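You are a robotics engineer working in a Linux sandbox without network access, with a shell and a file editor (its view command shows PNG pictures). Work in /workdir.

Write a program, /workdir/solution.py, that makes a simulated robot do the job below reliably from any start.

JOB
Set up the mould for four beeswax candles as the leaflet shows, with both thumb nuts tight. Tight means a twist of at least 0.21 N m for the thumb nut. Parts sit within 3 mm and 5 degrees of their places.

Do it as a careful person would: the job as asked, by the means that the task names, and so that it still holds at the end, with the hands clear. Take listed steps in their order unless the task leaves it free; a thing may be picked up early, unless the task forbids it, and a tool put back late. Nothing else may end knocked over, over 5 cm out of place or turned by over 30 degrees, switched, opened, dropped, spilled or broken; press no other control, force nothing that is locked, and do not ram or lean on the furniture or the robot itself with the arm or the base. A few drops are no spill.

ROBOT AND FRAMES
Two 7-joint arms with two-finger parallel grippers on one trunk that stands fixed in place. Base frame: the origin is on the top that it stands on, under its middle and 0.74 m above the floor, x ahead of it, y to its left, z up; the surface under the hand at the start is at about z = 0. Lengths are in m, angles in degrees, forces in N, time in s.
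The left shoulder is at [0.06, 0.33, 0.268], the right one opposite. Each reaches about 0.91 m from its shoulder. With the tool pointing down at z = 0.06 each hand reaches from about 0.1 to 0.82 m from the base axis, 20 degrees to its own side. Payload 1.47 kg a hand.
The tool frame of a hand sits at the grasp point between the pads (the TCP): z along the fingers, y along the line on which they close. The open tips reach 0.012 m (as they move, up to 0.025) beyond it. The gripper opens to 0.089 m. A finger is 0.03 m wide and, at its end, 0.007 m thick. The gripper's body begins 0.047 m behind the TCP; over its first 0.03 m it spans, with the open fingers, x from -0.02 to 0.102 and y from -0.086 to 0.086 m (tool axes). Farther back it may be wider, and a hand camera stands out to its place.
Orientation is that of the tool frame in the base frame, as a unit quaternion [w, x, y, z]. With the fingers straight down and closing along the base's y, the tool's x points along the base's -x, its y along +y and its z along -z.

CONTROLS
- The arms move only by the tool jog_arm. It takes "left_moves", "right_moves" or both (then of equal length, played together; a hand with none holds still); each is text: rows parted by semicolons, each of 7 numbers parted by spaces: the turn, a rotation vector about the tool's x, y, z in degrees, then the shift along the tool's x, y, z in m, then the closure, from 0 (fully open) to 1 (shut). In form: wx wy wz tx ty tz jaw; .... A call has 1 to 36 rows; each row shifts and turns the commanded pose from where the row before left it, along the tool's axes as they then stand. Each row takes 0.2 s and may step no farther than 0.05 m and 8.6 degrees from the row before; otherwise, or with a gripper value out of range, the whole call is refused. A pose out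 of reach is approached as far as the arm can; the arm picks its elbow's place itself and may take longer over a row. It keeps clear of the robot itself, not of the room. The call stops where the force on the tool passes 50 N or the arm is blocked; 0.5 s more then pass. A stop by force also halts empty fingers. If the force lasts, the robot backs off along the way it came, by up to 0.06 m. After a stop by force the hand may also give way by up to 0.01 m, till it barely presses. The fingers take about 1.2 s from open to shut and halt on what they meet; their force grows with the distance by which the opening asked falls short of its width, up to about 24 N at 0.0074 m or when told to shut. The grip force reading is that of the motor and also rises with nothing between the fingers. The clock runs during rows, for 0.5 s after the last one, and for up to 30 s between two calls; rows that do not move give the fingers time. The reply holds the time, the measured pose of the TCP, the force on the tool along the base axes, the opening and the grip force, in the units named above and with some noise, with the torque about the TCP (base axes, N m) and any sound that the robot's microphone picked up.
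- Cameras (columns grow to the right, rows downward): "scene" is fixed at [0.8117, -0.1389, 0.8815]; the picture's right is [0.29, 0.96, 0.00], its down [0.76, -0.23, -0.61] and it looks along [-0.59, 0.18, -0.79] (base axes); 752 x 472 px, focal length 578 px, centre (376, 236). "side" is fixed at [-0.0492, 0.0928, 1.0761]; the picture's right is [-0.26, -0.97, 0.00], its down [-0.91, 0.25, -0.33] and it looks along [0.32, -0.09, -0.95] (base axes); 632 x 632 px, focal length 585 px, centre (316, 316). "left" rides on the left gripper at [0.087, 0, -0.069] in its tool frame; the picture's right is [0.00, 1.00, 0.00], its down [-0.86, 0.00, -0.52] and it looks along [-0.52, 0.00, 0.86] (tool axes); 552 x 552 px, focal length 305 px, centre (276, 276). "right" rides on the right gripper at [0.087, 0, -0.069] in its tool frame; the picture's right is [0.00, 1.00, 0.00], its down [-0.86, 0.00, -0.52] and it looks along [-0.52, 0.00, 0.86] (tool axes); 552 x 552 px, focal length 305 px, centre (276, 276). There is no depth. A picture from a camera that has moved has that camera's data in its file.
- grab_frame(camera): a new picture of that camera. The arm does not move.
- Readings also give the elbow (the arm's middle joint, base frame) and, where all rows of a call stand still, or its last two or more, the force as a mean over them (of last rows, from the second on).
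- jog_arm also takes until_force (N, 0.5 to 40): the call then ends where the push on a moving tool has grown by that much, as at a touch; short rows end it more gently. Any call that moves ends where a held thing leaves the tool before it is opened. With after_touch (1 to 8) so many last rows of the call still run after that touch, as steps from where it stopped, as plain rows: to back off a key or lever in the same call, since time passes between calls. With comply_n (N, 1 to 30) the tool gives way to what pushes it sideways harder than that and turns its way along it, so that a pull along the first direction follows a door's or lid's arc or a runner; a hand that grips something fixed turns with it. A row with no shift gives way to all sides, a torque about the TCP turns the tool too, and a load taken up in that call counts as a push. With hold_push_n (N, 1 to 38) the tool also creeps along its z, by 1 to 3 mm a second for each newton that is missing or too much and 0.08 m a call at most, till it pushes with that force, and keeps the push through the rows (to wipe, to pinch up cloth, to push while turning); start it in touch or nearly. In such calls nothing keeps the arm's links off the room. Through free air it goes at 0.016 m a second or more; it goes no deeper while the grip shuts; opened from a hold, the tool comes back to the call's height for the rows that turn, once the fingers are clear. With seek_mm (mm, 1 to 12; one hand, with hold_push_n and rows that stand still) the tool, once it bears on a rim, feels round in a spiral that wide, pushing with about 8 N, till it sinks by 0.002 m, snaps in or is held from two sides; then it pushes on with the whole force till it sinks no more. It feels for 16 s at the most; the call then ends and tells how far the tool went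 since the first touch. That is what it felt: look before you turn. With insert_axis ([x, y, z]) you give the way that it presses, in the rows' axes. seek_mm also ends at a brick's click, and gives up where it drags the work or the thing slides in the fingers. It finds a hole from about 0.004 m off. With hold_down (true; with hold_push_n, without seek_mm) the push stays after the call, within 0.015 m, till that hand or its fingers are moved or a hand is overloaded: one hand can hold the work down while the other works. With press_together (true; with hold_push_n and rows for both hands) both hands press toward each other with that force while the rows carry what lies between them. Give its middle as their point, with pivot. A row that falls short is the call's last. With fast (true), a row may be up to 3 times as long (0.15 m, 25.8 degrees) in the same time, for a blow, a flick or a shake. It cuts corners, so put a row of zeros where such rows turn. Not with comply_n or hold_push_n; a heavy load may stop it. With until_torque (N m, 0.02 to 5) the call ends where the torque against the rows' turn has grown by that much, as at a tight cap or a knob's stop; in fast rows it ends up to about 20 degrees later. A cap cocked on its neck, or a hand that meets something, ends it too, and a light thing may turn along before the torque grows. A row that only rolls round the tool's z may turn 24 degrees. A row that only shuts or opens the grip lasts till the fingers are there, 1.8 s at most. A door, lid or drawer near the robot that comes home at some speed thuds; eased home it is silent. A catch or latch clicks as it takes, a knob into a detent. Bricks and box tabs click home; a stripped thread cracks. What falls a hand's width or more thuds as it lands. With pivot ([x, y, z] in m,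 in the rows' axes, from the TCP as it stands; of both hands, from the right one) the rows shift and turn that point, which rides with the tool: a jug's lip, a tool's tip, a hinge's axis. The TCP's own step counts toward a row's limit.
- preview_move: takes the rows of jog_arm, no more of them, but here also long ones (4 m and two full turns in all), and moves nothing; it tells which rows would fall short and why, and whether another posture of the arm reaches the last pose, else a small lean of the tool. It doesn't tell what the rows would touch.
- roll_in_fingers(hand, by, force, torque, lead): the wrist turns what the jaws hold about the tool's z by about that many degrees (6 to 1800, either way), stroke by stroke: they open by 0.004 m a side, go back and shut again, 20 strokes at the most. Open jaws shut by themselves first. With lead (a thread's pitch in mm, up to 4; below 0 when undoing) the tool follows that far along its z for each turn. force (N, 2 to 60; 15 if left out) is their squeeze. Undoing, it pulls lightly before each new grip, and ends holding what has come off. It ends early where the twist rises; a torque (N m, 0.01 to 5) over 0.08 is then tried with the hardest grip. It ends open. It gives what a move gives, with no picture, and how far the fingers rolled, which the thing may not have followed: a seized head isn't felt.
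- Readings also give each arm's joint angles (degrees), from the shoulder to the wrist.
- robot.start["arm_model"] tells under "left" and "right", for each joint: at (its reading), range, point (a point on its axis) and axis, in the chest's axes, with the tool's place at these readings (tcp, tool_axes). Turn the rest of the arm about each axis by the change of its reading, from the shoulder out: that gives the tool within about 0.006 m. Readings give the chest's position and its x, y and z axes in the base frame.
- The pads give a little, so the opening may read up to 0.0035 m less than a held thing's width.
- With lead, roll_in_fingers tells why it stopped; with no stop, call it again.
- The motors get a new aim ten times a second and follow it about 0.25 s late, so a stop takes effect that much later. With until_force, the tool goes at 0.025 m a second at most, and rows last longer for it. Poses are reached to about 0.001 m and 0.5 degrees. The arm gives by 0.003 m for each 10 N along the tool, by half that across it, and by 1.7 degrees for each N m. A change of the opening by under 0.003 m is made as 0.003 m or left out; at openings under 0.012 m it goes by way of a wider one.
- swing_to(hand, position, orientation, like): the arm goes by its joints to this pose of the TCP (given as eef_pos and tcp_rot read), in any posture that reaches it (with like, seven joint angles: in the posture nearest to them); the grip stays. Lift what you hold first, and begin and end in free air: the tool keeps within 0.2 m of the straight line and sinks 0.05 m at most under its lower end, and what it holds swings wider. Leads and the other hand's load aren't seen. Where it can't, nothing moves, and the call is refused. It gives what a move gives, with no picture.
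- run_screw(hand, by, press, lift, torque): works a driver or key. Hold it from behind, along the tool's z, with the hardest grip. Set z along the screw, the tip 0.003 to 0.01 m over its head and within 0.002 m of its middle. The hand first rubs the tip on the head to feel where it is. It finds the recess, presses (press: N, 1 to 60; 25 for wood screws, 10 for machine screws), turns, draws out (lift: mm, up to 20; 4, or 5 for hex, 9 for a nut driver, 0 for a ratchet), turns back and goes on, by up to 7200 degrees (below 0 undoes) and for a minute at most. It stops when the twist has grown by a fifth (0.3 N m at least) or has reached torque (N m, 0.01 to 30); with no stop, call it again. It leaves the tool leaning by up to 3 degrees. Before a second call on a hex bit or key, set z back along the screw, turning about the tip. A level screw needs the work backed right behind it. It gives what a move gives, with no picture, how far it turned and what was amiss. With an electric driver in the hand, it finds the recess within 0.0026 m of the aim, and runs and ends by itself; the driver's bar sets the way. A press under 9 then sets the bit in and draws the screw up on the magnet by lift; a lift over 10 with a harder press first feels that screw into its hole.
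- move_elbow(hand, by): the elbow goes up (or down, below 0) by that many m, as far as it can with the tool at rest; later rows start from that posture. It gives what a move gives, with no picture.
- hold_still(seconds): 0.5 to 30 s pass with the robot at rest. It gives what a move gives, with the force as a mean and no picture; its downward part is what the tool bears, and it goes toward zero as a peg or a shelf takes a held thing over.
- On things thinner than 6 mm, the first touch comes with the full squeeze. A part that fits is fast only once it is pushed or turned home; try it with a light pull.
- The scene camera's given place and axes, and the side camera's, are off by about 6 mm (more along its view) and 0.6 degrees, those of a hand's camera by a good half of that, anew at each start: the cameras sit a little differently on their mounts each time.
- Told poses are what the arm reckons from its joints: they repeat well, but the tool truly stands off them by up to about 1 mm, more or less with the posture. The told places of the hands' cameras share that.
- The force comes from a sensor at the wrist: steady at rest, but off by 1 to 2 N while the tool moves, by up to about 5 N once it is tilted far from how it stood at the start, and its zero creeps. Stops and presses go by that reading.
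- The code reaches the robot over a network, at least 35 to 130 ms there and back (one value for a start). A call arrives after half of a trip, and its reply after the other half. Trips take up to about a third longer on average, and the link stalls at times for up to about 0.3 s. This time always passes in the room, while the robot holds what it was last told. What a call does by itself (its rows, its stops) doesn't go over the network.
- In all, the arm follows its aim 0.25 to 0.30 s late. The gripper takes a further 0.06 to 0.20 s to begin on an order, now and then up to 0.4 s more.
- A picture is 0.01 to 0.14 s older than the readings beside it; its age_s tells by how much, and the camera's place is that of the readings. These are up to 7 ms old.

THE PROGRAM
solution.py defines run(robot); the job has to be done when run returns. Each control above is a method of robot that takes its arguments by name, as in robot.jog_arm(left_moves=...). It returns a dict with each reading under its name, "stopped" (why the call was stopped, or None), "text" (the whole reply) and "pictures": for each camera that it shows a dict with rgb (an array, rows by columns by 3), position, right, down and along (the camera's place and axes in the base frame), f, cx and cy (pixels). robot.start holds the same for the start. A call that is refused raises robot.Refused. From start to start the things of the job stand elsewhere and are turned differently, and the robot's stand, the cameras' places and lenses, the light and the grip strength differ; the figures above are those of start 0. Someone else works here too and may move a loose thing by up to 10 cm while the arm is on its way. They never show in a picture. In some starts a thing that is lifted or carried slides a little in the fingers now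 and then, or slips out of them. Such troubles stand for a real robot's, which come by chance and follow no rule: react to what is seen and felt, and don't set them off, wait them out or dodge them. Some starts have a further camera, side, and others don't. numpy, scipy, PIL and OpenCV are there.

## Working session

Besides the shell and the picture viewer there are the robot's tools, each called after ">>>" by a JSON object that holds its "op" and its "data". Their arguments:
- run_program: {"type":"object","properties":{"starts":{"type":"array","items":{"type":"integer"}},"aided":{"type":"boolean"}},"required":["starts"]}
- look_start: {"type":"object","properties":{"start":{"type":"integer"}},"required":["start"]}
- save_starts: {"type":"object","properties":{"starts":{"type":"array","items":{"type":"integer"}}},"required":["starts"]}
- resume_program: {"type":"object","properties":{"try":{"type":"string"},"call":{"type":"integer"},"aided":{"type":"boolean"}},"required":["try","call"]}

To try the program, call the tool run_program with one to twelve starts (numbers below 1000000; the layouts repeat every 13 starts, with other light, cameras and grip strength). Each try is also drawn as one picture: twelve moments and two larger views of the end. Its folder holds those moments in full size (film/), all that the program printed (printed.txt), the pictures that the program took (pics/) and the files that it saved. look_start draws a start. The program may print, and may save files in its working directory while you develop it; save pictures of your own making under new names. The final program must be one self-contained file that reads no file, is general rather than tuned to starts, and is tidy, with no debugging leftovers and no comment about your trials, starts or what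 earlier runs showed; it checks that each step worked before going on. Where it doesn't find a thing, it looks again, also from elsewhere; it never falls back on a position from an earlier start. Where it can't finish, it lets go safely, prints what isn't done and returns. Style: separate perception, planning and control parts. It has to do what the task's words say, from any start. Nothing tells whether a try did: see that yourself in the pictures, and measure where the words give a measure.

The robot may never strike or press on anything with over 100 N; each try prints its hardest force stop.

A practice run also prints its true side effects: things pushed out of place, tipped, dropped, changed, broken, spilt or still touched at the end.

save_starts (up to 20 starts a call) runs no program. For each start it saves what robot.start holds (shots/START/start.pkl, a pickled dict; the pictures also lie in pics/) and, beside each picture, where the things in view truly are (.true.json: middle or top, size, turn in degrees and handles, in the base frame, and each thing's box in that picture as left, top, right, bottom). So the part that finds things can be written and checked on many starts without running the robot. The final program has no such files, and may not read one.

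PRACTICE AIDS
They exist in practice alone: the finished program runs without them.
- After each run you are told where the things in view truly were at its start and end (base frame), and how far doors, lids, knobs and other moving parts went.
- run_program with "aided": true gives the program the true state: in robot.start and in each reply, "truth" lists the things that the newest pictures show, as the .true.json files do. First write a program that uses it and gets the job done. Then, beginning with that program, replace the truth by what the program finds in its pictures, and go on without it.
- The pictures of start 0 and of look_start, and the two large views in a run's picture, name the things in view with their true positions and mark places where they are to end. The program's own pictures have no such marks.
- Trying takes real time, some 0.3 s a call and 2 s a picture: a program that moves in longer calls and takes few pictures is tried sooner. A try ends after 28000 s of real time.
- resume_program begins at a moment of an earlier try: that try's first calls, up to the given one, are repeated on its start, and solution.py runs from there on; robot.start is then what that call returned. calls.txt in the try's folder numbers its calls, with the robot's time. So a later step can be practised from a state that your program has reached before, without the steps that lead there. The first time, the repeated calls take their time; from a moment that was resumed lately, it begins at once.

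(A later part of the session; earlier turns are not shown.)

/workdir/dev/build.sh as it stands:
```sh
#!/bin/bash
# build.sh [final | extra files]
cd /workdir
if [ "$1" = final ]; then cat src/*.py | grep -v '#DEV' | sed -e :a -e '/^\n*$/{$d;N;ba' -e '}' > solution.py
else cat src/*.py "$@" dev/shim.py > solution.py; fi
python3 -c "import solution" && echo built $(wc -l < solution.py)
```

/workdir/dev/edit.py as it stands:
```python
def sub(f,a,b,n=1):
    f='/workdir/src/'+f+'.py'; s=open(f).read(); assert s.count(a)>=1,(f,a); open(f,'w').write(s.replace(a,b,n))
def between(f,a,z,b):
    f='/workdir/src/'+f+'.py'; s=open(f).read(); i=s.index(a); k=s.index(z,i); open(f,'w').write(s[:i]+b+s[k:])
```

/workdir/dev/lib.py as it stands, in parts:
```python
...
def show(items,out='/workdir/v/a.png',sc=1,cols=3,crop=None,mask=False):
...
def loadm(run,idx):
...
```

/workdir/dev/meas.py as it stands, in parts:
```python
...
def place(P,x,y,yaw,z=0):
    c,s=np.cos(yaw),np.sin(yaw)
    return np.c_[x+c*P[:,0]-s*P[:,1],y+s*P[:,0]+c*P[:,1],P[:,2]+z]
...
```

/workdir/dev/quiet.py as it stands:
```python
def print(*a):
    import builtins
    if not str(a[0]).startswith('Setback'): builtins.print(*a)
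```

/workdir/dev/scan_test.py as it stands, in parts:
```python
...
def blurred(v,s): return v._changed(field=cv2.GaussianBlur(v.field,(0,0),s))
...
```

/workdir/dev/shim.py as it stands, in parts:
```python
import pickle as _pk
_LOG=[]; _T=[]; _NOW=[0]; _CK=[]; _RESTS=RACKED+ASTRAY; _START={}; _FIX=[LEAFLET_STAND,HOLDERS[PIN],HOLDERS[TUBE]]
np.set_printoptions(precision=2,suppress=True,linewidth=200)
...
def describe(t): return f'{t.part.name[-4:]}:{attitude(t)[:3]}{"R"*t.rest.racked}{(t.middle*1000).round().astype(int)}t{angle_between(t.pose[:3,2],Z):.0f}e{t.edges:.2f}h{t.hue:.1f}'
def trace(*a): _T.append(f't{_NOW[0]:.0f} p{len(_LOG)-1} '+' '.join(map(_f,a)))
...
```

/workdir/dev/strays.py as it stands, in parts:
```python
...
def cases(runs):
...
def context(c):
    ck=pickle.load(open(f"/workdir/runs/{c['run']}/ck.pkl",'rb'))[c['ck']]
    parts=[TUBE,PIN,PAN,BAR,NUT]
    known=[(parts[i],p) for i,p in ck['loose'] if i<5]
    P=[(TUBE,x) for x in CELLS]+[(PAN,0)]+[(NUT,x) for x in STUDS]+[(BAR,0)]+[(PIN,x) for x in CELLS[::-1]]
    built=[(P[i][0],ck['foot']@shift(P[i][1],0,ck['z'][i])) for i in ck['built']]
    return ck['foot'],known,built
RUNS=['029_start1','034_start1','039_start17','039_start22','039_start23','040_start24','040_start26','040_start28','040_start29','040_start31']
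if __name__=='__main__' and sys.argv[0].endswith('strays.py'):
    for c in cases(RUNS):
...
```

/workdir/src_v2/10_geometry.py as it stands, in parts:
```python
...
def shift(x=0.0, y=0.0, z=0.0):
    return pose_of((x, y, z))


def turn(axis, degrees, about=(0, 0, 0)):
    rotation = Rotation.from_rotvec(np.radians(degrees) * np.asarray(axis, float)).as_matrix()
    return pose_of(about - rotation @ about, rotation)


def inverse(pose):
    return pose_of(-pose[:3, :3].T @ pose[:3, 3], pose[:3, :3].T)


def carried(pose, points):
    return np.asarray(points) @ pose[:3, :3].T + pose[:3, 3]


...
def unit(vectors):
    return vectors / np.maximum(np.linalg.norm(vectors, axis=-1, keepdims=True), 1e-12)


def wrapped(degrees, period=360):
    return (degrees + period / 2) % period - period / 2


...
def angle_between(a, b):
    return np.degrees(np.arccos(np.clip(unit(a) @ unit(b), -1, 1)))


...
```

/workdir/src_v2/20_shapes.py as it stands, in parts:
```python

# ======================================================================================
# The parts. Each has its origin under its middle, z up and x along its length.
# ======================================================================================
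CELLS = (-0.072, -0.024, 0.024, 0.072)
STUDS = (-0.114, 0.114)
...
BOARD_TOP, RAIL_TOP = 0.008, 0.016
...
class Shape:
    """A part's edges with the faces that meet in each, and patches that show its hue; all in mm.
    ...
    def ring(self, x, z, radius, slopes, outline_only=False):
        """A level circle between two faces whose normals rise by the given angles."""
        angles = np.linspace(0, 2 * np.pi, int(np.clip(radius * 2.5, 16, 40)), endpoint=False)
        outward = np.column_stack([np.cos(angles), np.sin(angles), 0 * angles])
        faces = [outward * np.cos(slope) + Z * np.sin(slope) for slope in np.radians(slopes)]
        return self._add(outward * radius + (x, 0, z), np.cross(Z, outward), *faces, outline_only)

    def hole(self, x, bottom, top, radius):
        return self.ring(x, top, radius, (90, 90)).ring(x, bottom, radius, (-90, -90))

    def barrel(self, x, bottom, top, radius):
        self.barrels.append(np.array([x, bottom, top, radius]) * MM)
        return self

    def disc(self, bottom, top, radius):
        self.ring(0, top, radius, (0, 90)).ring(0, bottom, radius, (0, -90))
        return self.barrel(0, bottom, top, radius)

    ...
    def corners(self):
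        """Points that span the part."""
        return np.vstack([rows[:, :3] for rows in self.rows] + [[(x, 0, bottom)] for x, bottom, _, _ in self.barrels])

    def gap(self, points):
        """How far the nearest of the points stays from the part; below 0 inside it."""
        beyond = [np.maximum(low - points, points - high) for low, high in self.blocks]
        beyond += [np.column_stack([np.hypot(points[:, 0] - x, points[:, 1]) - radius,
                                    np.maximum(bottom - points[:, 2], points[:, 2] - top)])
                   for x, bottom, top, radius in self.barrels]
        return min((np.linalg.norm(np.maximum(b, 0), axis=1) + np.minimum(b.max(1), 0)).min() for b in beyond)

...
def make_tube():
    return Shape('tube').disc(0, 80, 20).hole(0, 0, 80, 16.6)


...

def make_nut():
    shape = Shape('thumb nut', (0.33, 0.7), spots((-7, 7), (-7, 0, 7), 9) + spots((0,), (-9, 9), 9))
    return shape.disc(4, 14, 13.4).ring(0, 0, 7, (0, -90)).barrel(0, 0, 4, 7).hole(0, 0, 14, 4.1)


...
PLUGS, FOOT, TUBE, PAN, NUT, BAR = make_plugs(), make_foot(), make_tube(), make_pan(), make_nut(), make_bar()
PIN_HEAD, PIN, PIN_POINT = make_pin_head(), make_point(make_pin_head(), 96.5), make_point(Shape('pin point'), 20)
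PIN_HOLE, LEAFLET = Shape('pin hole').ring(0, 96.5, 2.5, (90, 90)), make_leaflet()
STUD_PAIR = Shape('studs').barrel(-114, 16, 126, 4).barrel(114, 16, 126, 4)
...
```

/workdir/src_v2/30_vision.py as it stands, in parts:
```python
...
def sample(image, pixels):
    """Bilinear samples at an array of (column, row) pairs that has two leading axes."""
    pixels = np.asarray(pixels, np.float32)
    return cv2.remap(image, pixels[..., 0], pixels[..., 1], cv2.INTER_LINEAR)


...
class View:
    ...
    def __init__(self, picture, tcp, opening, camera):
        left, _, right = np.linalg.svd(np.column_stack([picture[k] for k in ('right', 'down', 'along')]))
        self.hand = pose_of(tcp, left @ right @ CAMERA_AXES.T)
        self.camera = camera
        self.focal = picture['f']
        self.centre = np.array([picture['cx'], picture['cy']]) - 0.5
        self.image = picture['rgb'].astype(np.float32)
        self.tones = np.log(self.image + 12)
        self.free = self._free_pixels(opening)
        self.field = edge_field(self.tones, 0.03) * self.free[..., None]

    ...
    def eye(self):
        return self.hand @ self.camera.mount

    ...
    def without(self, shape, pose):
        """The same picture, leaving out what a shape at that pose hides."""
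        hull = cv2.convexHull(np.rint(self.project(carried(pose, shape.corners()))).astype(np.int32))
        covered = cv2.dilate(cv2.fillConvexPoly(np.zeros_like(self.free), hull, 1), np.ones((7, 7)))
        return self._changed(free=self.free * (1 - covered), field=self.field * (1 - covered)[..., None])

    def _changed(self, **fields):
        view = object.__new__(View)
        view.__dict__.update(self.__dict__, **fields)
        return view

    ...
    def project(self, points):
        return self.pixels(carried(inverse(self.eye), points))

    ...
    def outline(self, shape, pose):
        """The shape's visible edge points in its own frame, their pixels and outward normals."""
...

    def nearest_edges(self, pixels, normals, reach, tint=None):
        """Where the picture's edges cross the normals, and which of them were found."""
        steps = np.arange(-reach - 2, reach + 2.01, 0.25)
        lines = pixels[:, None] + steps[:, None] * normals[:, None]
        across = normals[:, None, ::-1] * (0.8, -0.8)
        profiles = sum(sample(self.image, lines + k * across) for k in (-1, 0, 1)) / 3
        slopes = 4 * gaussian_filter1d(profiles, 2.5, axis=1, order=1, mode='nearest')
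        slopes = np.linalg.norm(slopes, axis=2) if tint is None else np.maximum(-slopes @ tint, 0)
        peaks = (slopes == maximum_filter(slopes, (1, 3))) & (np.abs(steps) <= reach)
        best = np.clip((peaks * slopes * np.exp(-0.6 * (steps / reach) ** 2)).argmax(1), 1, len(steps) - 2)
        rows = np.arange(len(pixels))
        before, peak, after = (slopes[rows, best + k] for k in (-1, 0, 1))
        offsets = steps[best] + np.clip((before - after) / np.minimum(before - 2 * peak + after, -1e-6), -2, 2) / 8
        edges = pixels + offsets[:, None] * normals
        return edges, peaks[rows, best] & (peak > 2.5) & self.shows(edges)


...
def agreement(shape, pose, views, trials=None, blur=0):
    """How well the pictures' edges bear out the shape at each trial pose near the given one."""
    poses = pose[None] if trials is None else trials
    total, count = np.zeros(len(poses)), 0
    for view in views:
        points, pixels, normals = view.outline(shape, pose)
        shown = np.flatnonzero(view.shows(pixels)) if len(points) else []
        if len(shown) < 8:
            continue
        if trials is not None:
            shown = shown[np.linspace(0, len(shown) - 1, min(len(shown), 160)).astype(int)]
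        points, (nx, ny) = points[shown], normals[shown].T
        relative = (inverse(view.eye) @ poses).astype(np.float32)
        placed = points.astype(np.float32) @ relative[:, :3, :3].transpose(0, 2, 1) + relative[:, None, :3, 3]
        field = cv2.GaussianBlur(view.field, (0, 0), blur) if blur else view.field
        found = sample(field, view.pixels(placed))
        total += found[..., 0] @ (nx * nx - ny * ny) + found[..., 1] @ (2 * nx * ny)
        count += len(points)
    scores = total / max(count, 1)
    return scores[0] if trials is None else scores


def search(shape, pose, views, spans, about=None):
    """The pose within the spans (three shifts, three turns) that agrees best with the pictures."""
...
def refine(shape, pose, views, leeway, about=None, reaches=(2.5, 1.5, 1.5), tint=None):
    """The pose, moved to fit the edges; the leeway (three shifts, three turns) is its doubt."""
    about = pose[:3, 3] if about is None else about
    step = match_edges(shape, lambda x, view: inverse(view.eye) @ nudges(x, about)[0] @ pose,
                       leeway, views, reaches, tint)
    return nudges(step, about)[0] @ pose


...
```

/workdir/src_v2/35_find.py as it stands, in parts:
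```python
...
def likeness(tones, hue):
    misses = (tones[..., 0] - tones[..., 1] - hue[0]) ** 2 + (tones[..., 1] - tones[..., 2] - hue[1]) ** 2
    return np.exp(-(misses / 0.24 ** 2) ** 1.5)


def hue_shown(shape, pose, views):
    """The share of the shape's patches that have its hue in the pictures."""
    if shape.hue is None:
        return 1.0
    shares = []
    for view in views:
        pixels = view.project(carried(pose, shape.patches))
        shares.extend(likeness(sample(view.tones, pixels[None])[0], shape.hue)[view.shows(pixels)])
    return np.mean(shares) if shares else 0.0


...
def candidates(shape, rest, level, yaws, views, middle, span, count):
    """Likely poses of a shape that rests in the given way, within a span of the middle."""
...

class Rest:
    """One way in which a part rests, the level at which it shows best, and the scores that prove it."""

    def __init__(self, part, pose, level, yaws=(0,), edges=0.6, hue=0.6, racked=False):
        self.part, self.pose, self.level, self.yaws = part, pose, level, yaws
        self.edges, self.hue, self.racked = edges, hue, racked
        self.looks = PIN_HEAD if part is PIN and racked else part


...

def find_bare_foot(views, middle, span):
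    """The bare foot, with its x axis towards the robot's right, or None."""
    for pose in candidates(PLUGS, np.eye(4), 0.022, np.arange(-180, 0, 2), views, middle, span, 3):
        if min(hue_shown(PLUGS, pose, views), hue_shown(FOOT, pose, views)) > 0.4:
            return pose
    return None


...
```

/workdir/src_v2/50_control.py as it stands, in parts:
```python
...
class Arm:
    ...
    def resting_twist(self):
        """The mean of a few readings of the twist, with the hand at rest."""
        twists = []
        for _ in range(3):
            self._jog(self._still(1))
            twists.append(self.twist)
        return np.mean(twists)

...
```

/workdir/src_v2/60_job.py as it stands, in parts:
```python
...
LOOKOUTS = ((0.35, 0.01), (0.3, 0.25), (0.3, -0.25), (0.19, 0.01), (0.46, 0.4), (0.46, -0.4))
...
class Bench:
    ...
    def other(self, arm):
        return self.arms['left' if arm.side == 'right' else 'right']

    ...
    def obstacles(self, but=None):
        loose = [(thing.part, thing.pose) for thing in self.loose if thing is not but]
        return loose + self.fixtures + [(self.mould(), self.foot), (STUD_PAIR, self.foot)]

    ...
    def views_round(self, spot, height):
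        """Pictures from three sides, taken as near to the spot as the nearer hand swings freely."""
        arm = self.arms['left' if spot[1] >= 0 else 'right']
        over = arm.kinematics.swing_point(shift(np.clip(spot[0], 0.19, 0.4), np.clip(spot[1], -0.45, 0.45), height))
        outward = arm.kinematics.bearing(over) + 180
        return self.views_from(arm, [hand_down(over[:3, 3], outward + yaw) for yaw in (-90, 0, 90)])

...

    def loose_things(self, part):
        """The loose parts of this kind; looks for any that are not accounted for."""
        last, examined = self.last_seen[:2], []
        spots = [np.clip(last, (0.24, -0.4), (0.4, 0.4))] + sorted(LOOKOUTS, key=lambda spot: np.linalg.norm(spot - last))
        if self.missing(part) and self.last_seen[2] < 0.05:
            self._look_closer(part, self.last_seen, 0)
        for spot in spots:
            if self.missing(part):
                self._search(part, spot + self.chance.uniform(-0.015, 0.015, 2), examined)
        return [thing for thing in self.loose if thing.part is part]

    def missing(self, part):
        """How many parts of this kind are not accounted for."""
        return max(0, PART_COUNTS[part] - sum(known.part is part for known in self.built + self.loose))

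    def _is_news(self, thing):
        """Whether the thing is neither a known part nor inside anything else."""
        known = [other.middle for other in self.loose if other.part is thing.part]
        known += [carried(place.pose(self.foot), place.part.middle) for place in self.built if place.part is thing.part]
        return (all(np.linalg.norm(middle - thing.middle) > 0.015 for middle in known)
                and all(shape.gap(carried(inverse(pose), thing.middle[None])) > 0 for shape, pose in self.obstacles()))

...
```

View /workdir/v/a.png

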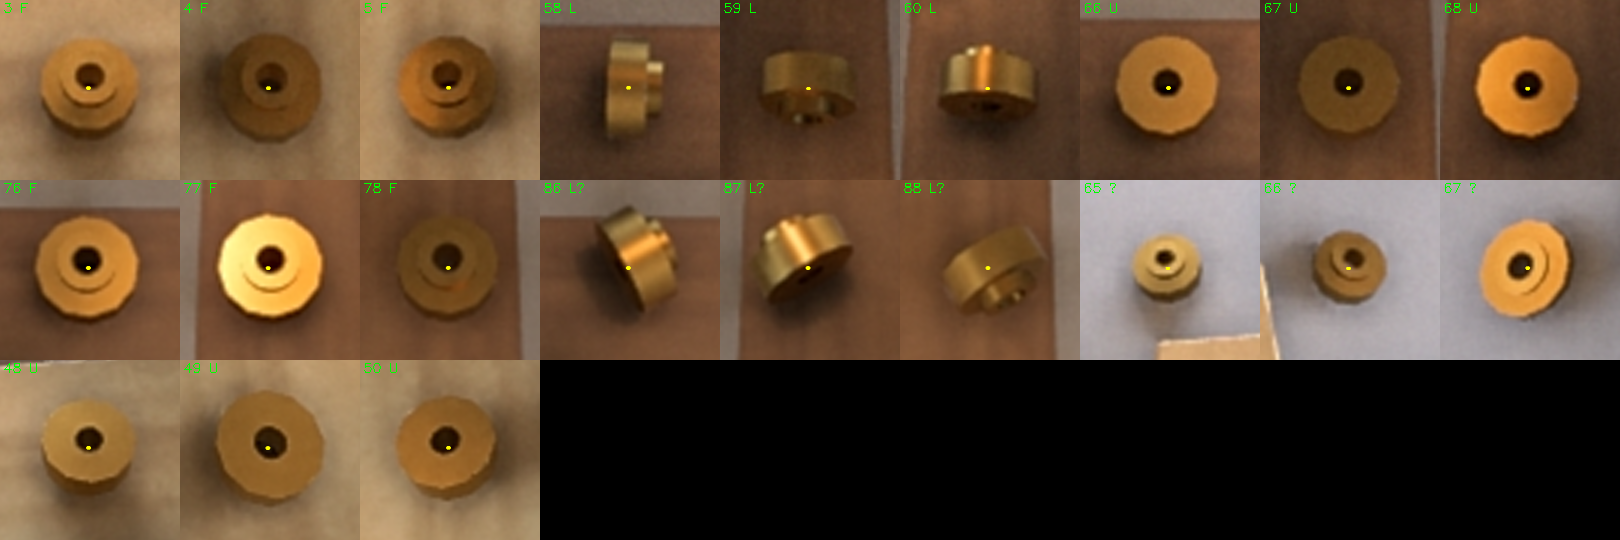

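```bash
cd /workdir && cat dev/edit.py && cat > /tmp/e.py <<'E'
exec(open('/workdir/dev/edit.py').read())
sub('20_shapes',"""    return Shape('tube').disc(0, 80, 20).hole(0, 0, 80, 16.6)""",
"""    shape = Shape('tube', (0.12, 0.1), [(0, 0, z) for z in (12, 26, 40, 54, 68)])
    return shape.disc(0, 80, 20).hole(0, 0, 80, 16.6)""")
sub('20_shapes',"""    return shape.disc(4, 14, 13.4).ring(0, 0, 7, (0, -90)).barrel(0, 0, 4, 7).hole(0, 0, 14, 4.1)
""","""    return make_collar(shape.disc(4, 14, 13.4).hole(0, 0, 14, 4.1))
""")
sub('20_shapes',"""def make_nut():""","""def make_collar(shape):
    return shape.ring(0, 0, 7, (0, -90)).barrel(0, 0, 4, 7)


def make_nut():""")
sub('20_shapes',"""PIN_HOLE, LEAFLET =""","""NUT_DISC, NUT_COLLAR = Shape('nut disc').disc(4, 14, 13.4), make_collar(Shape('nut collar'))
PIN_HOLE, LEAFLET =""")
sub('30_vision',"""    def _changed(self, **fields):""","""    def blurred(self, pixels):
        return self._changed(field=cv2.GaussianBlur(self.field, (0, 0), pixels)) if pixels else self

    def _changed(self, **fields):""")
sub('30_vision',"""        points, (nx, ny) = points[shown], normals[shown].T
        relative = (inverse(view.eye) @ poses).astype(np.float32)
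        placed = points.astype(np.float32) @ relative[:, :3, :3].transpose(0, 2, 1) + relative[:, None, :3, 3]
        field = cv2.GaussianBlur(view.field, (0, 0), blur) if blur else view.field
        found = sample(field, view.pixels(placed))
        total += found[..., 0] @ (nx * nx - ny * ny) + found[..., 1] @ (2 * nx * ny)
        count += len(points)
""","""        relative = (inverse(view.eye) @ poses).astype(np.float32)
        placed = points[shown].astype(np.float32) @ relative[:, :3, :3].transpose(0, 2, 1) + relative[:, None, :3, 3]
        total += view.blurred(blur).support(placed, normals[shown])
        count += len(shown)
""")
sub('30_vision',"""    def nearest_edges(""","""    def support(self, camera_points, normals):
        \"\"\"For each row of points, the sum of the edges' strengths across the normals there.\"\"\"
        found, (nx, ny) = sample(self.field, self.pixels(camera_points)), normals.T
        return found[..., 0] @ (nx * nx - ny * ny) + found[..., 1] @ (2 * nx * ny)

    def nearest_edges(""")
sub('30_vision',"""        self.centre = np.array([picture['cx'], picture['cy']]) - 0.5""","""        self.centre = np.array([picture['cx'], picture['cy']], np.float32) - 0.5""")
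sub('30_vision',"""        self.focal = picture['f']""","""        self.focal = float(picture['f'])""")
sub('35_find',"""    if shape.hue is None:
        return 1.0
""","")
between('35_find','class Rest:','def find_bare_foot','''def tinted_spots(hue, views, axes, blur):
    """The points of a grid that show a hue in the pictures, and how clearly each does."""
    grid = np.stack(np.meshgrid(*axes), -1).reshape(len(axes[1]), -1, 3)
    total = count = 0
    for view in views:
        pixels = view.project(grid)
        total += sample(cv2.GaussianBlur(likeness(view.tones, hue), (0, 0), blur) * view.free, pixels)
        count += sample(view.free, pixels)
    shares = total / np.maximum(count, 2)
    return grid[shares > 0.5], shares[shares > 0.5]


def sweep(shape, pose, views, offsets):
    """How well the pictures' edges bear out the shape when it is shifted by each of the offsets."""
    total = np.zeros(len(offsets))
    for view in views:
        points, _, normals = view.outline(shape, pose)
        few = np.linspace(0, len(points) - 1, 40).astype(int)
        placed = np.float32(carried(inverse(view.eye) @ pose, points[few])) + np.float32(offsets @ view.eye[:3, :3])[:, None]
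        total += view.support(placed, normals[few])
    return total


class Thing:
    """A loose part, fitted to the pictures within a span and a tilt of a first guess."""

    def __init__(self, rest, pose, views, span, tilt=0.0):
        self.rest, self.part = rest, rest.part
        about, free = carried(pose, self.part.patches.mean(0)), not rest.racked
        spans = [span, span, span * free, tilt * free, tilt * free, max(rest.yaw_doubt, 0.4 * tilt * free)]
        leeway = [0.002, 0.002, 0.002 * free, 2 * free, 2 * free, min(rest.yaw_doubt, 3)]
        self.pose = refine(rest.looks, search(rest.looks, pose, views, spans, about), views, leeway, about)
        self.edges, self.hue = (np.mean(sorted(score(rest.looks, self.pose, [view]) for view in views)[-2:])
                                for score in (agreement, hue_shown))

    @property
    def certainty(self):
        """1 or more where the pictures prove the part."""
        return self.edges / self.rest.edges * min(1, (self.hue + 0.01) / self.rest.hue) ** 2

    @property
    def middle(self):
        return carried(self.pose, self.part.middle)


class Level:
    """A part that rests level at one of these heights, and shows best so far above that.

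    The scores for its edges and its hue prove it.
    """

    def __init__(self, part, heights, above, yaw_step=180, edges=0.6, hue=0.6, racked=True):
        self.part, self.heights, self.above, self.yaws = part, heights, above, np.arange(0, 180, yaw_step)
        self.edges, self.hue, self.racked = edges, hue, racked
        self.looks, self.yaw_doubt = PIN_HEAD if part is PIN else part, 1.5 * (yaw_step < 180)

    def things(self, views, middle, span):
        return [Thing(self, pose, views, 0.002 if self.racked else 0.007, 8)
                for height in self.heights
                for pose in candidates(self.looks, shift(z=height), height + self.above, self.yaws,
                                       views, middle, span, 1 if self.yaw_doubt else 6)]


class Tumbled:
    """A round part that may stand, lie or lean in any way, with its patches below a height.

    It is looked for on a grid, at tilts a step apart, and in pictures blurred by so many pixels.
    """
    racked = False

    def __init__(self, part, height, grid, step, most_tilt, blur, edges, hue):
        self.part, self.height, self.grid, self.blur, self.edges, self.hue = part, height, grid, blur, edges, hue
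        self.looks, self.yaw_doubt = part, 0.6 * step
        self.turns = [turn(Z, yaw) @ turn(Y, tilt) @ shift(*-part.patches.mean(0))
                      for tilt in range(0, most_tilt + 1, step)
                      for yaw in np.linspace(0, 360, round(360 * np.sin(np.radians(tilt)) / step) or 1, endpoint=False)]

    def _guesses(self, views, middle, span):
        """The best place for each tilt in each tile of the area; the likeliest first."""
        axes = [np.arange(-reach, reach, self.grid) + centre for centre, reach in zip(middle, span)]
        spots, shares = tinted_spots(self.part.hue, views, axes + [np.arange(0.005, self.height, self.grid)], self.blur)
        views, tiles = [view.blurred(self.blur) for view in views], (spots[:, :2] - middle[:2] + span) // 0.135 @ (1, 100)
        guesses = []
        for turned in self.turns:
            above_table = spots[:, 2] + carried(turned, self.part.corners())[:, 2].min() > -0.004
            for tile in np.unique(tiles[above_table]):
                some = above_table & (tiles == tile)
                centre = spots[some].mean(0)
                scores = sweep(self.part, shift(*centre) @ turned, views, spots[some] - centre) * (1 + shares[some])
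                guesses.append((scores.max(), spots[some][scores.argmax()], turned))
        return sorted(guesses, key=lambda guess: -guess[0])

    def things(self, views, middle, span):
        kept = []
        for _, spot, turned in self._guesses(views, middle, span):
            if all(np.linalg.norm(spot - other) > 0.012 or abs(turned[:3, 2] @ axis) < 0.85 for other, axis, _ in kept):
                kept.append((spot, turned[:3, 2], shift(*spot) @ turned))
            if len(kept) == 14:
                break
        things = distinct(Thing(self, pose, views, 1.2 * self.grid, self.yaw_doubt) for _, _, pose in kept)
        return [self._settled(thing, views) for thing in things[:3]]

    def _settled(self, thing, views):
        """The thing with a nut's collar on the side where it shows, and level unless it clearly leans."""
        if self.part is NUT:
            thing = Thing(self, with_collar_shown(thing.pose, views), views, 0.002, 4)
        axis = thing.pose[:3, 2]
        lean = wrapped(angle_between(Z, axis), 90)
        if self.part is PIN or not 2 < abs(lean) < 20:
            return thing
        level = Thing(self, turn(unit(np.cross(axis, Z)), lean, thing.middle) @ thing.pose, views, 0.003)
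        return level if level.edges > thing.edges - 0.08 else thing


def with_collar_shown(pose, views):
    """A nut's pose, turned over if the pictures show its collar on the other side of its disc."""
    def collar(pose):
        facing = [view for view in views if carried(inverse(pose), view.eye[:3, 3])[2] < 0]
        return agreement(NUT_COLLAR, pose, facing) if facing else 0.18

    pose = refine(NUT_DISC, pose, views, [0.002] * 3 + [5] * 3, carried(pose, NUT_DISC.middle))
    return max(pose, pose @ turn(Y, 180, NUT_DISC.middle), key=collar)


def distinct(things):
    """The most certain of the things at each spot, the most certain first."""
    kept = []
    for thing in sorted(things, key=lambda thing: -thing.certainty):
        if not any(other.part is thing.part and np.linalg.norm(other.middle - thing.middle) < 0.02 for other in kept):
            kept.append(thing)
    return kept


RACKED = (Level(TUBE, [BOARD_TOP], 0.080, hue=0.1), Level(PIN, [BOARD_TOP], 0.112, edges=0.2, hue=0.4),
          Level(PAN, [RAIL_TOP], 0.004, 1.5, edges=0.7), Level(BAR, [RAIL_TOP], 0.010, 1, edges=0.85),
          Level(NUT, [BOARD_TOP], 0.014))
ASTRAY = {TUBE: [Tumbled(TUBE, 0.07, 0.005, 15, 90, 3, edges=0.74, hue=0.45)],
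          NUT: [Tumbled(NUT, 0.135, 0.0025, 18, 180, 1.3, edges=0.56, hue=0.55)],
          PIN: [Tumbled(PIN, 0.15, 0.003, 6, 108, 2, edges=0.56, hue=0.4), RACKED[1]],
          PAN: [Level(PAN, (0, 0.01, 0.02, 0.1), 0.004, 1.5, hue=0.5, racked=False)],
          BAR: [Level(BAR, (0, 0.01, 0.02, 0.112), 0.010, 1, edges=0.8, racked=False)]}


def find_things(rests, views, middle, span):
    """Loose parts that rest in these ways within a span of the middle; the most certain first."""
    return distinct(thing for rest in rests for thing in rest.things(views, np.array(middle), span))


''')
between('60_job','    def loose_things(self, part):','    def missing(self, part):','''    def look_for(self, part, everywhere):
        """Looks for parts of this kind that are not accounted for, first round where one was seen last."""
        last, examined = self.last_seen[:2], []
        if self.missing(part) and self.last_seen[2] < 0.05:
            self._look_closer(part, self.last_seen)
        spots = [np.clip(last, (0.24, -0.4), (0.4, 0.4))]
        for spot in spots + everywhere * sorted(LOOKOUTS, key=lambda spot: np.linalg.norm(spot - last)):
            if self.missing(part):
                self._search(part, spot + self.chance.uniform(-0.015, 0.015, 2), examined)

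''')
between('60_job','    def _is_news(self, thing):','\n\n# ======================================================================================\n# Control: taking','''    def _known(self, part):
        return ([thing.pose for thing in self.loose if thing.part is part]
                + [place.pose(self.foot) for place in self.built if place.part is part])

    def _is_news(self, thing):
        """Whether the thing is neither a known part nor inside anything else."""
        core = np.vstack([thing.middle, carried(thing.pose, thing.part.patches) if thing.part is TUBE else thing.middle])
        return (all(np.linalg.norm(carried(pose, thing.part.middle) - thing.middle) > 0.015 for pose in self._known(thing.part))
                and all(shape.gap(carried(inverse(pose), core)) > 0.002 for shape, pose in self.obstacles()))

    def _strays(self, part, spot, height, span):
        """All that may be an unknown part of this kind within a span of the spot, as seen from that height."""
        views = self.views_round(spot, height)
        for pose in self._known(part):
            views = [view.without(part, pose) for view in views]
        things = [thing for thing in find_things(ASTRAY[part], views, spot, (span, span)) if self._is_news(thing)]
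        trace('search' if span > 0.1 else 'closer', part.name, spot, *[describe(thing) for thing in things[:2]])  #DEV
        return things

    def _search(self, part, spot, examined):
        """Looks round the spot, then closer at whatever may be such a part and has not been examined yet."""
        for guess in self._strays(part, spot, 0.27, 0.2)[:self.missing(part) + 1]:
            fresh = all(np.linalg.norm(guess.middle - middle) > 0.01 for middle in examined)
            if self.missing(part) and guess.certainty > 0.65 and fresh and self._is_news(guess):
                examined.append(guess.middle)
                self._look_closer(part, guess.middle)

    def _look_closer(self, part, middle):
        """Looks at a spot from close by, and takes note of the part if it proves to be there."""
        things = self._strays(part, middle, max(0.19, middle[2] + 0.12), 0.065)
        self.loose += [thing for thing in things[:1] if thing.certainty >= 1]
''')
sub('60_job',"""        for _ in range(3):
            for thing in sorted(bench.loose_things(part), key=order):
""","""        for attempt in range(5):
            bench.look_for(part, everywhere=attempt > 1)
            for thing in sorted((thing for thing in bench.loose if thing.part is part), key=order):
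""")
E
python3 /tmp/e.py && sed -i 's/_RESTS=RACKED+ASTRAY/_RESTS=list(RACKED)+[r[0] for r in ASTRAY.values()]/' dev/shim.py && dev/build.sh && cat > dev/t_strays.py <<'E'
exec(open('/workdir/dev/strays.py').read())
import time
P={'tube':TUBE,'nut':NUT,'pin':PIN,'pan':PAN,'bar':BAR}
for c in cases(RUNS+['040_start25']):
    part=P[c['part'].split()[-1]]
    if c['part'].split()[-1] not in sys.argv[1:] or (c['run']=='039_start23' and c['k']>70) or (c['run']=='040_start28' and 100<c['k']<900): continue
    foot,known,built=context(c); out=[]; at=c['spot']
    for k,span in((c['k'],0.2),(c['k']+3,0.065)):
        vs=loadm(c['run'],range(k-2,k+1))
        for s,p in known+built:
            if s is part: vs=[v.without(s,p) for v in vs]
        t0=time.time(); th=find_things(ASTRAY[part],vs,at,(span,span))
        out.append(f'{time.time()-t0:.0f}s '+' '.join(describe(t) for t in th[:2]))
        if not th: break
        at=th[0].middle
    print(c['run'],c['k'],c['what'],c['at'],*out,sep='\n   ' if 0 else ' | ')
E
python3 dev/t_strays.py nut pin > /tmp/a.txt 2>&1 & python3 dev/t_strays.py tube pan bar; wait; cat /tmp/a.txt
```

```text
def sub(f,a,b,n=1):
    f='/workdir/src/'+f+'.py'; s=open(f).read(); assert s.count(a)>=1,(f,a); open(f,'w').write(s.replace(a,b,n))
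def between(f,a,z,b):
    f='/workdir/src/'+f+'.py'; s=open(f).read(); i=s.index(a); k=s.index(z,i); open(f,'w').write(s[:i]+b+s[k:])
built 1876
029_start1 thumb nut 52 [ 0.24 -0.04] nut:upr [ 0.282 -0.29   0.008]
034_start1 thumb nut 2 [0.27 0.25] nut:fli [0.221 0.221 0.015]
034_start1 thumb nut 45 [0.25 0.38] nut:lyi [0.362 0.026 0.013]
034_start1 thumb nut 75 [0.38 0.04] nut:fli [ 0.358 -0.019  0.008]
034_start1 thumb nut 85 [ 0.37 -0.01] None None
039_start17 tube 32 [ 0.31 -0.01] tube:upr [ 0.35  -0.036  0.04 ]
039_start17 tube 42 [ 0.34 -0.05] tube:lyi [0.36  0.164 0.02 ]
039_start17 tube 57 [0.35 0.04] tube:lyi [ 0.298 -0.033  0.02 ]
039_start22 thumb nut 47 [0.25 0.25] nut:upr [0.213 0.27  0.015]
039_start23 tube 27 [ 0.31 -0.26] tube:lyi [ 0.32  -0.214  0.027]
039_start23 thumb nut 67 [0.25 0.25] None None
039_start23 thumb nut 73 [0.27 0.27] None None
039_start23 thumb nut 79 [0.27 0.27] None None
039_start23 thumb nut 85 [0.26 0.27] None None
039_start23 thumb nut 91 [0.27 0.25] None None
039_start23 thumb nut 97 [0.27 0.25] None None
039_start23 thumb nut 103 [0.27 0.25] None None
039_start23 thumb nut 109 [0.27 0.26] None None
039_start23 thumb nut 115 [0.26 0.26] None None
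039_start23 thumb nut 121 [0.25 0.25] None None
039_start23 thumb nut 127 [0.27 0.26] None None
039_start23 thumb nut 133 [0.27 0.26] None None
039_start23 thumb nut 139 [0.28 0.27] None None
040_start24 thumb nut 62 [0.26 0.12] nut:upr [0.289 0.073 0.007]
040_start26 tube 22 [ 0.3 -0.2] tube:upr [ 0.295 -0.198  0.047]
040_start26 tube 37 [ 0.27 -0.31] tube:upr [ 0.287 -0.295  0.048]
040_start26 thumb nut 82 [0.28 0.27] nut:upr [0.271 0.291 0.032]
040_start28 tube 27 [ 0.31 -0.15] tube:uprR [ 0.208 -0.18   0.048]
040_start28 tube 115 [ 0.25 -0.19] tube:uprR [ 0.209 -0.28   0.048]
040_start28 tube 203 [ 0.25 -0.26] tube:lyi [ 0.294 -0.367  0.02 ]
040_start28 tube 455 [0.36 0.03] tube:lyi [ 0.314 -0.611  0.038]
040_start28 tube 698 [ 0.32 -0.41] tube:lyi [ 0.318 -0.612  0.034]
040_start28 tube 803 [ 0.32 -0.4 ] pan:uprR [0.348 0.337 0.024]
040_start28 thumb nut 1056 [0.25 0.38] nut:upr [0.242 0.313 0.015]
040_start29 tube 22 [ 0.3  -0.19] tube:uprR [ 0.3   -0.281  0.048]
040_start29 tube 105 [ 0.31 -0.29] tube:lyi [ 0.283 -0.237  0.028]
040_start29 tube 130 [ 0.25 -0.18] tube:upr [ 0.223 -0.18   0.048]
040_start29 thumb nut 165 [0.27 0.17] nut:upr [0.312 0.258 0.015]
040_start29 thumb nut 180 [0.26 0.39] nut:upr [0.256 0.389 0.015]
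039_start17 | 32 | tube:upr | [ 0.35  -0.036  0.04 ] | 14s tube:upr[350 -36  40]t0e0.96h0.8 tube:upr[354 -17  47]t30e0.65h0.5 | 5s tube:upr[350 -36  40]t0e1.02h0.4 tube:upr[329 -32  43]t33e0.54h0.7
039_start17 | 42 | tube:lyi | [0.36  0.164 0.02 ] | 12s tube:lyi[361 150  22]t91e0.69h1.0 tube:lyi[507 -45  46]t78e0.51h0.9 | 6s tube:lyi[360 164  20]t90e1.06h1.0 tube:lyi[365 161  40]t65e0.36h1.0
039_start17 | 57 | tube:lyi | [ 0.298 -0.033  0.02 ] | 17s tube:lyi[299 -33  18]t91e0.85h1.0 tube:lyi[522 136  27]t101e0.84h0.5 | 6s tube:lyi[298 -33  20]t90e0.79h1.0 tube:lyi[309 -43  56]t50e0.43h0.9
039_start23 | 27 | tube:lyi | [ 0.32  -0.214  0.027] | 11s tube:lyi[ 320 -214   27]t90e0.92h1.0 tube:lyi[315 -93  24]t98e0.72h0.9 | 4s tube:lyi[ 320 -214   27]t90e0.96h0.9 tube:lyi[ 323 -219   48]t66e0.39h0.8
040_start24 | 42 | pan:upr | [0.332 0.32  0.024] | 11s  pan:upr[332 320  23]t1e1.05h1.0  pan:upr[369 279 111]t10e0.18h0.3 | 6s  pan:upr[332 320  24]t1e1.01h0.9  pan:upr[342 321 104]t4e0.20h0.3
040_start24 | 79 | bar:upr | [0.273 0.321 0.02 ] | 16s  bar:upr[273 321  21]t1e1.23h1.0  bar:upr[382 294 116]t12e0.28h0.9 | 7s  bar:upr[273 321  20]t0e1.28h1.0  bar:upr[323 364 115]t6e0.24h0.9
040_start24 | 89 | bar:upr | [0.321 0.057 0.009] | 16s  bar:upr[320  57   9]t7e1.23h0.9  bar:upr[402 -32 124]t2e0.29h1.0 | 7s  bar:upr[321  57   9]t2e1.17h0.9  bar:upr[377  26 117]t7e0.27h1.0
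040_start26 | 22 | tube:upr | [ 0.295 -0.198  0.047] | 11s tube:upr[ 295 -198   48]t0e0.93h0.8 tube:upr[ 280 -178   59]t41e0.56h0.5 | 4s tube:upr[ 295 -198   47]t0e1.02h0.8 tube:upr[ 309 -217   50]t32e0.51h0.8
040_start26 | 37 | tube:upr | [ 0.287 -0.295  0.048] | 10s tube:upr[ 287 -296   48]t0e0.97h0.8 tube:upr[ 273 -280   61]t37e0.53h0.4 | 3s tube:upr[ 287 -295   47]t0e1.10h0.6 tube:upr[ 278 -278   55]t31e0.52h0.5
040_start26 | 62 | pan:upr | [0.341 0.334 0.024] | 10s  pan:upr[341 334  24]t1e1.02h0.9  pan:upr[345 393 115]t7e0.22h0.3 | 5s  pan:upr[341 334  24]t1e1.00h0.9  pan:upr[327 391 103]t10e0.24h0.2
040_start26 | 99 | bar:upr | [0.281 0.325 0.021] | 14s  bar:upr[281 325  21]t1e1.22h1.0  bar:upr[362 344 110]t8e0.25h1.0 | 7s  bar:upr[281 325  21]t1e1.22h1.0  bar:upr[345 354 118]t6e0.22h1.0
040_start28 | 27 | tube:uprR | [ 0.208 -0.18   0.048] | 11s tube:lyi[ 341 -180   48]t49e0.91h0.8 tube:lyi[225 -89  28]t71e0.68h0.4 | 3s tube:lyi[ 342 -180   49]t49e0.92h0.6 tube:lyi[ 376 -205   56]t48e0.49h0.6
040_start28 | 1034 | pan:upr | [0.347 0.337 0.024] | 10s  pan:upr[347 337  23]t1e1.04h1.0  pan:upr[351 393 102]t9e0.25h0.2 | 5s  pan:upr[347 337  24]t1e1.02h0.9  pan:upr[340 337 110]t9e0.17h0.2
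040_start29 | 22 | tube:uprR | [ 0.3   -0.281  0.048] | 11s tube:lyi[ 258 -227   14]t90e0.67h1.0 tube:lyi[199 -84  24]t78e0.62h0.6 | 3s tube:lyi[ 267 -227   25]t88e0.66h0.8 tube:lyi[ 209 -218   24]t89e0.38h0.6
040_start29 | 105 | tube:lyi | [ 0.283 -0.237  0.028] | 9s tube:lyi[ 283 -237   28]t90e0.99h1.0 tube:lyi[ 233 -231   41]t88e0.53h0.6 | 3s tube:lyi[ 283 -237   28]t90e0.77h1.0 tube:lyi[ 233 -229   24]t90e0.39h0.6
040_start29 | 130 | tube:upr | [ 0.223 -0.18   0.048] | 14s tube:upr[ 223 -180   47]t0e0.90h0.7 tube:lyi[198 -84  16]t89e0.51h0.6 | 4s tube:upr[ 223 -180   48]t0e1.04h0.6 tube:upr[ 209 -164   54]t35e0.58h0.6
040_start29 | 150 | pan:upr | [0.326 0.029 0.008] | 11s  pan:upr[326  29   7]t2e0.98h1.0  pan:upr[216  24 102]t1e0.31h0.0 | 5s  pan:upr[326  29   8]t0e0.97h0.9  pan:upr[354  39 102]t11e0.19h0.2
040_start29 | 202 | bar:upr | [0.269 0.235 0.021] | 13s  bar:upr[268 234  20]t5e1.17h1.0  bar:upr[379 205 111]t9e0.24h1.0 | 7s  bar:upr[269 235  21]t4e1.22h1.0  bar:upr[314 272 124]t3e0.16h0.9
040_start31 | 42 | pan:upr | [0.325 0.283 0.021] | 11s  pan:upr[325 283  21]t3e0.98h1.0  pan:upr[205  31 101]t3e0.28h0.0 | 5s  pan:upr[325 283  21]t3e0.98h0.9  pan:upr[318 233 102]t7e0.21h0.2
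029_start1 thumb nut 52 [ 0.24 -0.04] nut:upr [ 0.282 -0.29   0.008]
034_start1 thumb nut 2 [0.27 0.25] nut:fli [0.221 0.221 0.015]
034_start1 thumb nut 45 [0.25 0.38] nut:lyi [0.362 0.026 0.013]
034_start1 thumb nut 75 [0.38 0.04] nut:fli [ 0.358 -0.019  0.008]
034_start1 thumb nut 85 [ 0.37 -0.01] None None
039_start17 tube 32 [ 0.31 -0.01] tube:upr [ 0.35  -0.036  0.04 ]
039_start17 tube 42 [ 0.34 -0.05] tube:lyi [0.36  0.164 0.02 ]
039_start17 tube 57 [0.35 0.04] tube:lyi [ 0.298 -0.033  0.02 ]
039_start22 thumb nut 47 [0.25 0.25] nut:upr [0.213 0.27  0.015]
039_start23 tube 27 [ 0.31 -0.26] tube:lyi [ 0.32  -0.214  0.027]
039_start23 thumb nut 67 [0.25 0.25] None None
039_start23 thumb nut 73 [0.27 0.27] None None
039_start23 thumb nut 79 [0.27 0.27] None None
039_start23 thumb nut 85 [0.26 0.27] None None
039_start23 thumb nut 91 [0.27 0.25] None None
039_start23 thumb nut 97 [0.27 0.25] None None
039_start23 thumb nut 103 [0.27 0.25] None None
039_start23 thumb nut 109 [0.27 0.26] None None
039_start23 thumb nut 115 [0.26 0.26] None None
039_start23 thumb nut 121 [0.25 0.25] None None
039_start23 thumb nut 127 [0.27 0.26] None None
039_start23 thumb nut 133 [0.27 0.26] None None
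039_start23 thumb nut 139 [0.28 0.27] None None
040_start24 thumb nut 62 [0.26 0.12] nut:upr [0.289 0.073 0.007]
040_start26 tube 22 [ 0.3 -0.2] tube:upr [ 0.295 -0.198  0.047]
040_start26 tube 37 [ 0.27 -0.31] tube:upr [ 0.287 -0.295  0.048]
040_start26 thumb nut 82 [0.28 0.27] nut:upr [0.271 0.291 0.032]
040_start28 tube 27 [ 0.31 -0.15] tube:uprR [ 0.208 -0.18   0.048]
040_start28 tube 115 [ 0.25 -0.19] tube:uprR [ 0.209 -0.28   0.048]
040_start28 tube 203 [ 0.25 -0.26] tube:lyi [ 0.294 -0.367  0.02 ]
040_start28 tube 455 [0.36 0.03] tube:lyi [ 0.314 -0.611  0.038]
040_start28 tube 698 [ 0.32 -0.41] tube:lyi [ 0.318 -0.612  0.034]
040_start28 tube 803 [ 0.32 -0.4 ] pan:uprR [0.348 0.337 0.024]
040_start28 thumb nut 1056 [0.25 0.38] nut:upr [0.242 0.313 0.015]
040_start29 tube 22 [ 0.3  -0.19] tube:uprR [ 0.3   -0.281  0.048]
040_start29 tube 105 [ 0.31 -0.29] tube:lyi [ 0.283 -0.237  0.028]
040_start29 tube 130 [ 0.25 -0.18] tube:upr [ 0.223 -0.18   0.048]
040_start29 thumb nut 165 [0.27 0.17] nut:upr [0.312 0.258 0.015]
040_start29 thumb nut 180 [0.26 0.39] nut:upr [0.256 0.389 0.015]
029_start1 | 52 | nut:upr | [ 0.282 -0.29   0.008] | 3s  nut:lyi[196  67   6]t107e0.52h0.7  nut:lyi[228  44  76]t119e0.36h0.7 | 0s 
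034_start1 | 2 | nut:fli | [0.221 0.221 0.015] | 4s  nut:fli[221 221  16]t179e0.92h0.8 | 3s  nut:fli[221 221  15]t179e0.90h0.9
034_start1 | 45 | nut:lyi | [0.362 0.026 0.013] | 4s  nut:lyi[347 444   5]t102e0.63h0.5  nut:lyi[322 435  24]t91e0.45h0.5 | 0s 
034_start1 | 75 | nut:fli | [ 0.358 -0.019  0.008] | 5s  nut:fli[358 -18   7]t180e0.85h0.9  nut:lyi[ 362 -158   41]t90e0.47h0.5 | 3s  nut:fli[358 -19   6]t179e0.89h0.8
034_start1 | 85 | None | None | 4s  nut:upr[356 -20  10]t1e0.44h0.7  nut:lyi[ 361 -175   20]t90e0.42h0.5 | 4s  nut:upr[357 -20   7]t0e0.40h0.8
039_start22 | 47 | nut:upr | [0.213 0.27  0.015] | 5s  nut:upr[213 270  16]t1e1.14h0.9  nut:lyi[217 265  38]t73e0.35h0.8 | 3s  nut:upr[213 270  15]t2e1.17h1.0
039_start23 | 67 | None | None | 4s  nut:fli[149 186   6]t179e0.92h0.9 | 2s  nut:fli[150 186  10]t179e0.60h0.6
040_start24 | 62 | nut:upr | [0.289 0.073 0.007] | 4s  nut:upr[289  72   8]t0e1.18h1.0 | 4s  nut:upr[289  73   7]t1e1.19h0.9  nut:lyi[290  72  29]t62e0.51h0.8
040_start26 | 82 | nut:upr | [0.271 0.291 0.032] | 6s  nut:upr[271 291  33]t0e1.06h1.0  nut:lyi[272 284  57]t71e0.38h0.8 | 4s  nut:upr[271 291  32]t2e1.11h1.0
040_start26 | 124 | pin:uprR | [ 0.357 -0.279  0.065] | 4s  pin:uprR[ 357 -279   65]t0e0.82h0.8  pin:upr[ 326 -276   78]t36e0.39h0.7 | 4s  pin:uprR[ 357 -279   65]t0e0.77h0.7  pin:upr[ 351 -259   67]t27e0.42h0.8
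040_start28 | 1056 | nut:upr | [0.242 0.313 0.015] | 4s  nut:upr[242 313  14]t1e1.19h0.9 | 3s  nut:upr[242 313  15]t2e1.12h1.0
040_start28 | 1085 | pin:lyi | [ 0.358 -0.037  0.005] | 5s  pin:lyi[358 -37   5]t87e0.90h0.8  pin:lyi[217   0  60]t50e0.59h0.4 | 3s  pin:lyi[358 -37   5]t87e0.90h0.9  pin:uprR[331  19  65]t0e0.25h0.2
040_start28 | 1100 | pin:uprR | [ 0.36  -0.256  0.065] | 5s  pin:uprR[ 360 -256   65]t0e0.71h0.8  pin:uprR[ 278 -138   65]t0e0.34h0.3 | 4s  pin:uprR[ 360 -256   65]t0e0.72h0.7  pin:upr[ 333 -258   75]t32e0.41h0.7
040_start29 | 165 | nut:upr | [0.312 0.258 0.015] | 4s  nut:upr[312 258  14]t1e1.14h0.9  nut:lyi[312 251  38]t48e0.34h0.8 | 3s  nut:upr[312 258  15]t1e1.14h1.0
040_start29 | 180 | nut:upr | [0.256 0.389 0.015] | 4s  nut:upr[256 389  15]t1e1.13h1.0 | 3s  nut:upr[256 389  15]t1e1.12h1.0
040_start31 | 80 | pin:lyi | [0.314 0.012 0.005] | 5s  pin:lyi[314  11   6]t88e0.84h0.7  pin:lyi[211  12 112]t107e0.50h0.5 | 3s  pin:lyi[314  12   5]t87e0.92h0.9  pin:lyi[330  17  24]t109e0.30h0.9
040_start25 | 75 | pin:uprR | [ 0.355 -0.255  0.065] | 4s  pin:uprR[ 355 -256   65]t0e0.75h0.9  pin:upr[ 324 -258   78]t36e0.38h0.8 | 4s  pin:uprR[ 355 -255   65]t0e0.67h0.8  pin:upr[ 357 -284   72]t33e0.36h0.9
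```

```bash
cd /workdir && sed -i "s/sys.argv\[0\].endswith('strays.py')/sys.argv[0].endswith('dev\/strays.py')/" dev/strays.py && cat > dev/t1.py <<'E'
exec(open('/workdir/dev/strays.py').read())
R=ASTRAY[NUT][0]
for k in (85,88,60):
    vs=loadm('034_start1',range(k-2,k+1)); at=np.array((0.354,-0.017) if k>80 else (0.362,0.026))
    G=R._guesses(vs,at,(0.065,0.065)); kept=[]
    for s,spot,turned in G:
        if all(np.linalg.norm(spot - other) > 0.012 or abs(turned[:3, 2] @ axis) < 0.85 for other, axis, _,_ in kept): kept.append((spot, turned[:3, 2], shift(*spot) @ turned,s))
        if len(kept)==14: break
    print(k,' '.join(f'{s/120:.2f}:{(sp*1000).round().astype(int)}{angle_between(a,Z):.0f}>{Thing(R,p,vs,0.003,11).edges:.2f}' for sp,a,p,s in kept))
    best=max((Thing(R,shift(*at,0.013)@turn(Z,y)@turn(Y,90)@shift(z=-0.009),vs,0.008,5) for y in range(0,360,20)),key=lambda t:t.edges)
    print('   brute',describe(best),(carried(best.pose,0.009*Z)*1000).round(1),[round(agreement(NUT,best.pose,[v]),2) for v in vs], tinted_spots(NUT.hue,vs,[[c] for c in carried(best.pose,0.009*Z)],1.3))
    if k==88: show([(v,[(NUT,best.pose)]) for v in vs]+[(v,[]) for v in vs],crop=70,sc=5)
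E
python3 dev/t1.py
```

```text
85 0.70:[357 -19  12]0>0.49 0.67:[354 -19  12]36>0.46 0.61:[354 -19  10]36>0.46 0.61:[354 -19  10]36>0.42 0.59:[357 -19  10]36>0.46 0.59:[354 -19  15]90>0.61 0.54:[357 -19  10]36>0.41 0.43:[357 -12  20]144>0.34 0.37:[352 -22  12]72>0.35 0.37:[352 -19  22]72>0.36 0.37:[349 -14  15]108>0.28 0.37:[359 -14  25]126>0.35 0.33:[357 -19  17]72>0.37 0.31:[354 -17  27]108>0.31
   brute  nut:lyi[353 -17  14]t95e0.56h0.8 [354.  -18.5  13.5] [np.float64(0.56), np.float64(0.48), np.float64(0.56)] (array([[ 0.354, -0.019,  0.013]]), array([0.821], dtype=float32))
88 0.61:[354 -19  15]36>0.40 0.61:[357 -19  10]0>0.40 0.53:[359 -17  17]36>0.39 0.52:[359 -19  17]36>0.43 0.52:[354 -17  12]36>0.41 0.51:[354 -19  15]90>0.63 0.49:[357 -19  10]36>0.46 0.47:[357 -19  10]36>0.39 0.38:[359 -17  30]72>0.32 0.36:[349 -17  12]72>0.31 0.33:[349 -19  12]72>0.31 0.30:[349 -17  12]108>0.40 0.29:[352 -19  32]72>0.21 0.29:[352 -19  17]108>0.20
   brute  nut:lyi[354 -17  13]t90e0.61h0.8 [355.4 -19.   12.9] [np.float64(0.48), np.float64(0.7), np.float64(0.52)] (array([[ 0.355, -0.019,  0.013]]), array([0.747], dtype=float32))
60 0.59:[365  24  15]144>0.37 0.57:[362  24  15]0>0.39 0.49:[362  24  10]36>0.50 0.48:[362  24  12]90>0.55 0.44:[367  21  20]144>0.35 0.42:[365  21  12]36>0.38 0.39:[365  26  20]144>0.33 0.35:[367  24  22]72>0.29 0.33:[360  26  17]54>0.35 0.29:[360  24  15]72>0.26 0.25:[367  24  30]72>0.30 0.25:[362  19  22]72>0.33 0.23:[360  26  25]108>0.20 0.22:[370  29  45]90>0.25
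   brute  nut:lyi[362  26  13]t90e0.70h0.8 [361.8  24.3  12.9] [np.float64(0.56), np.float64(0.72), np.float64(0.68)] (array([[0.362, 0.024, 0.013]]), array([0.709], dtype=float32))
```

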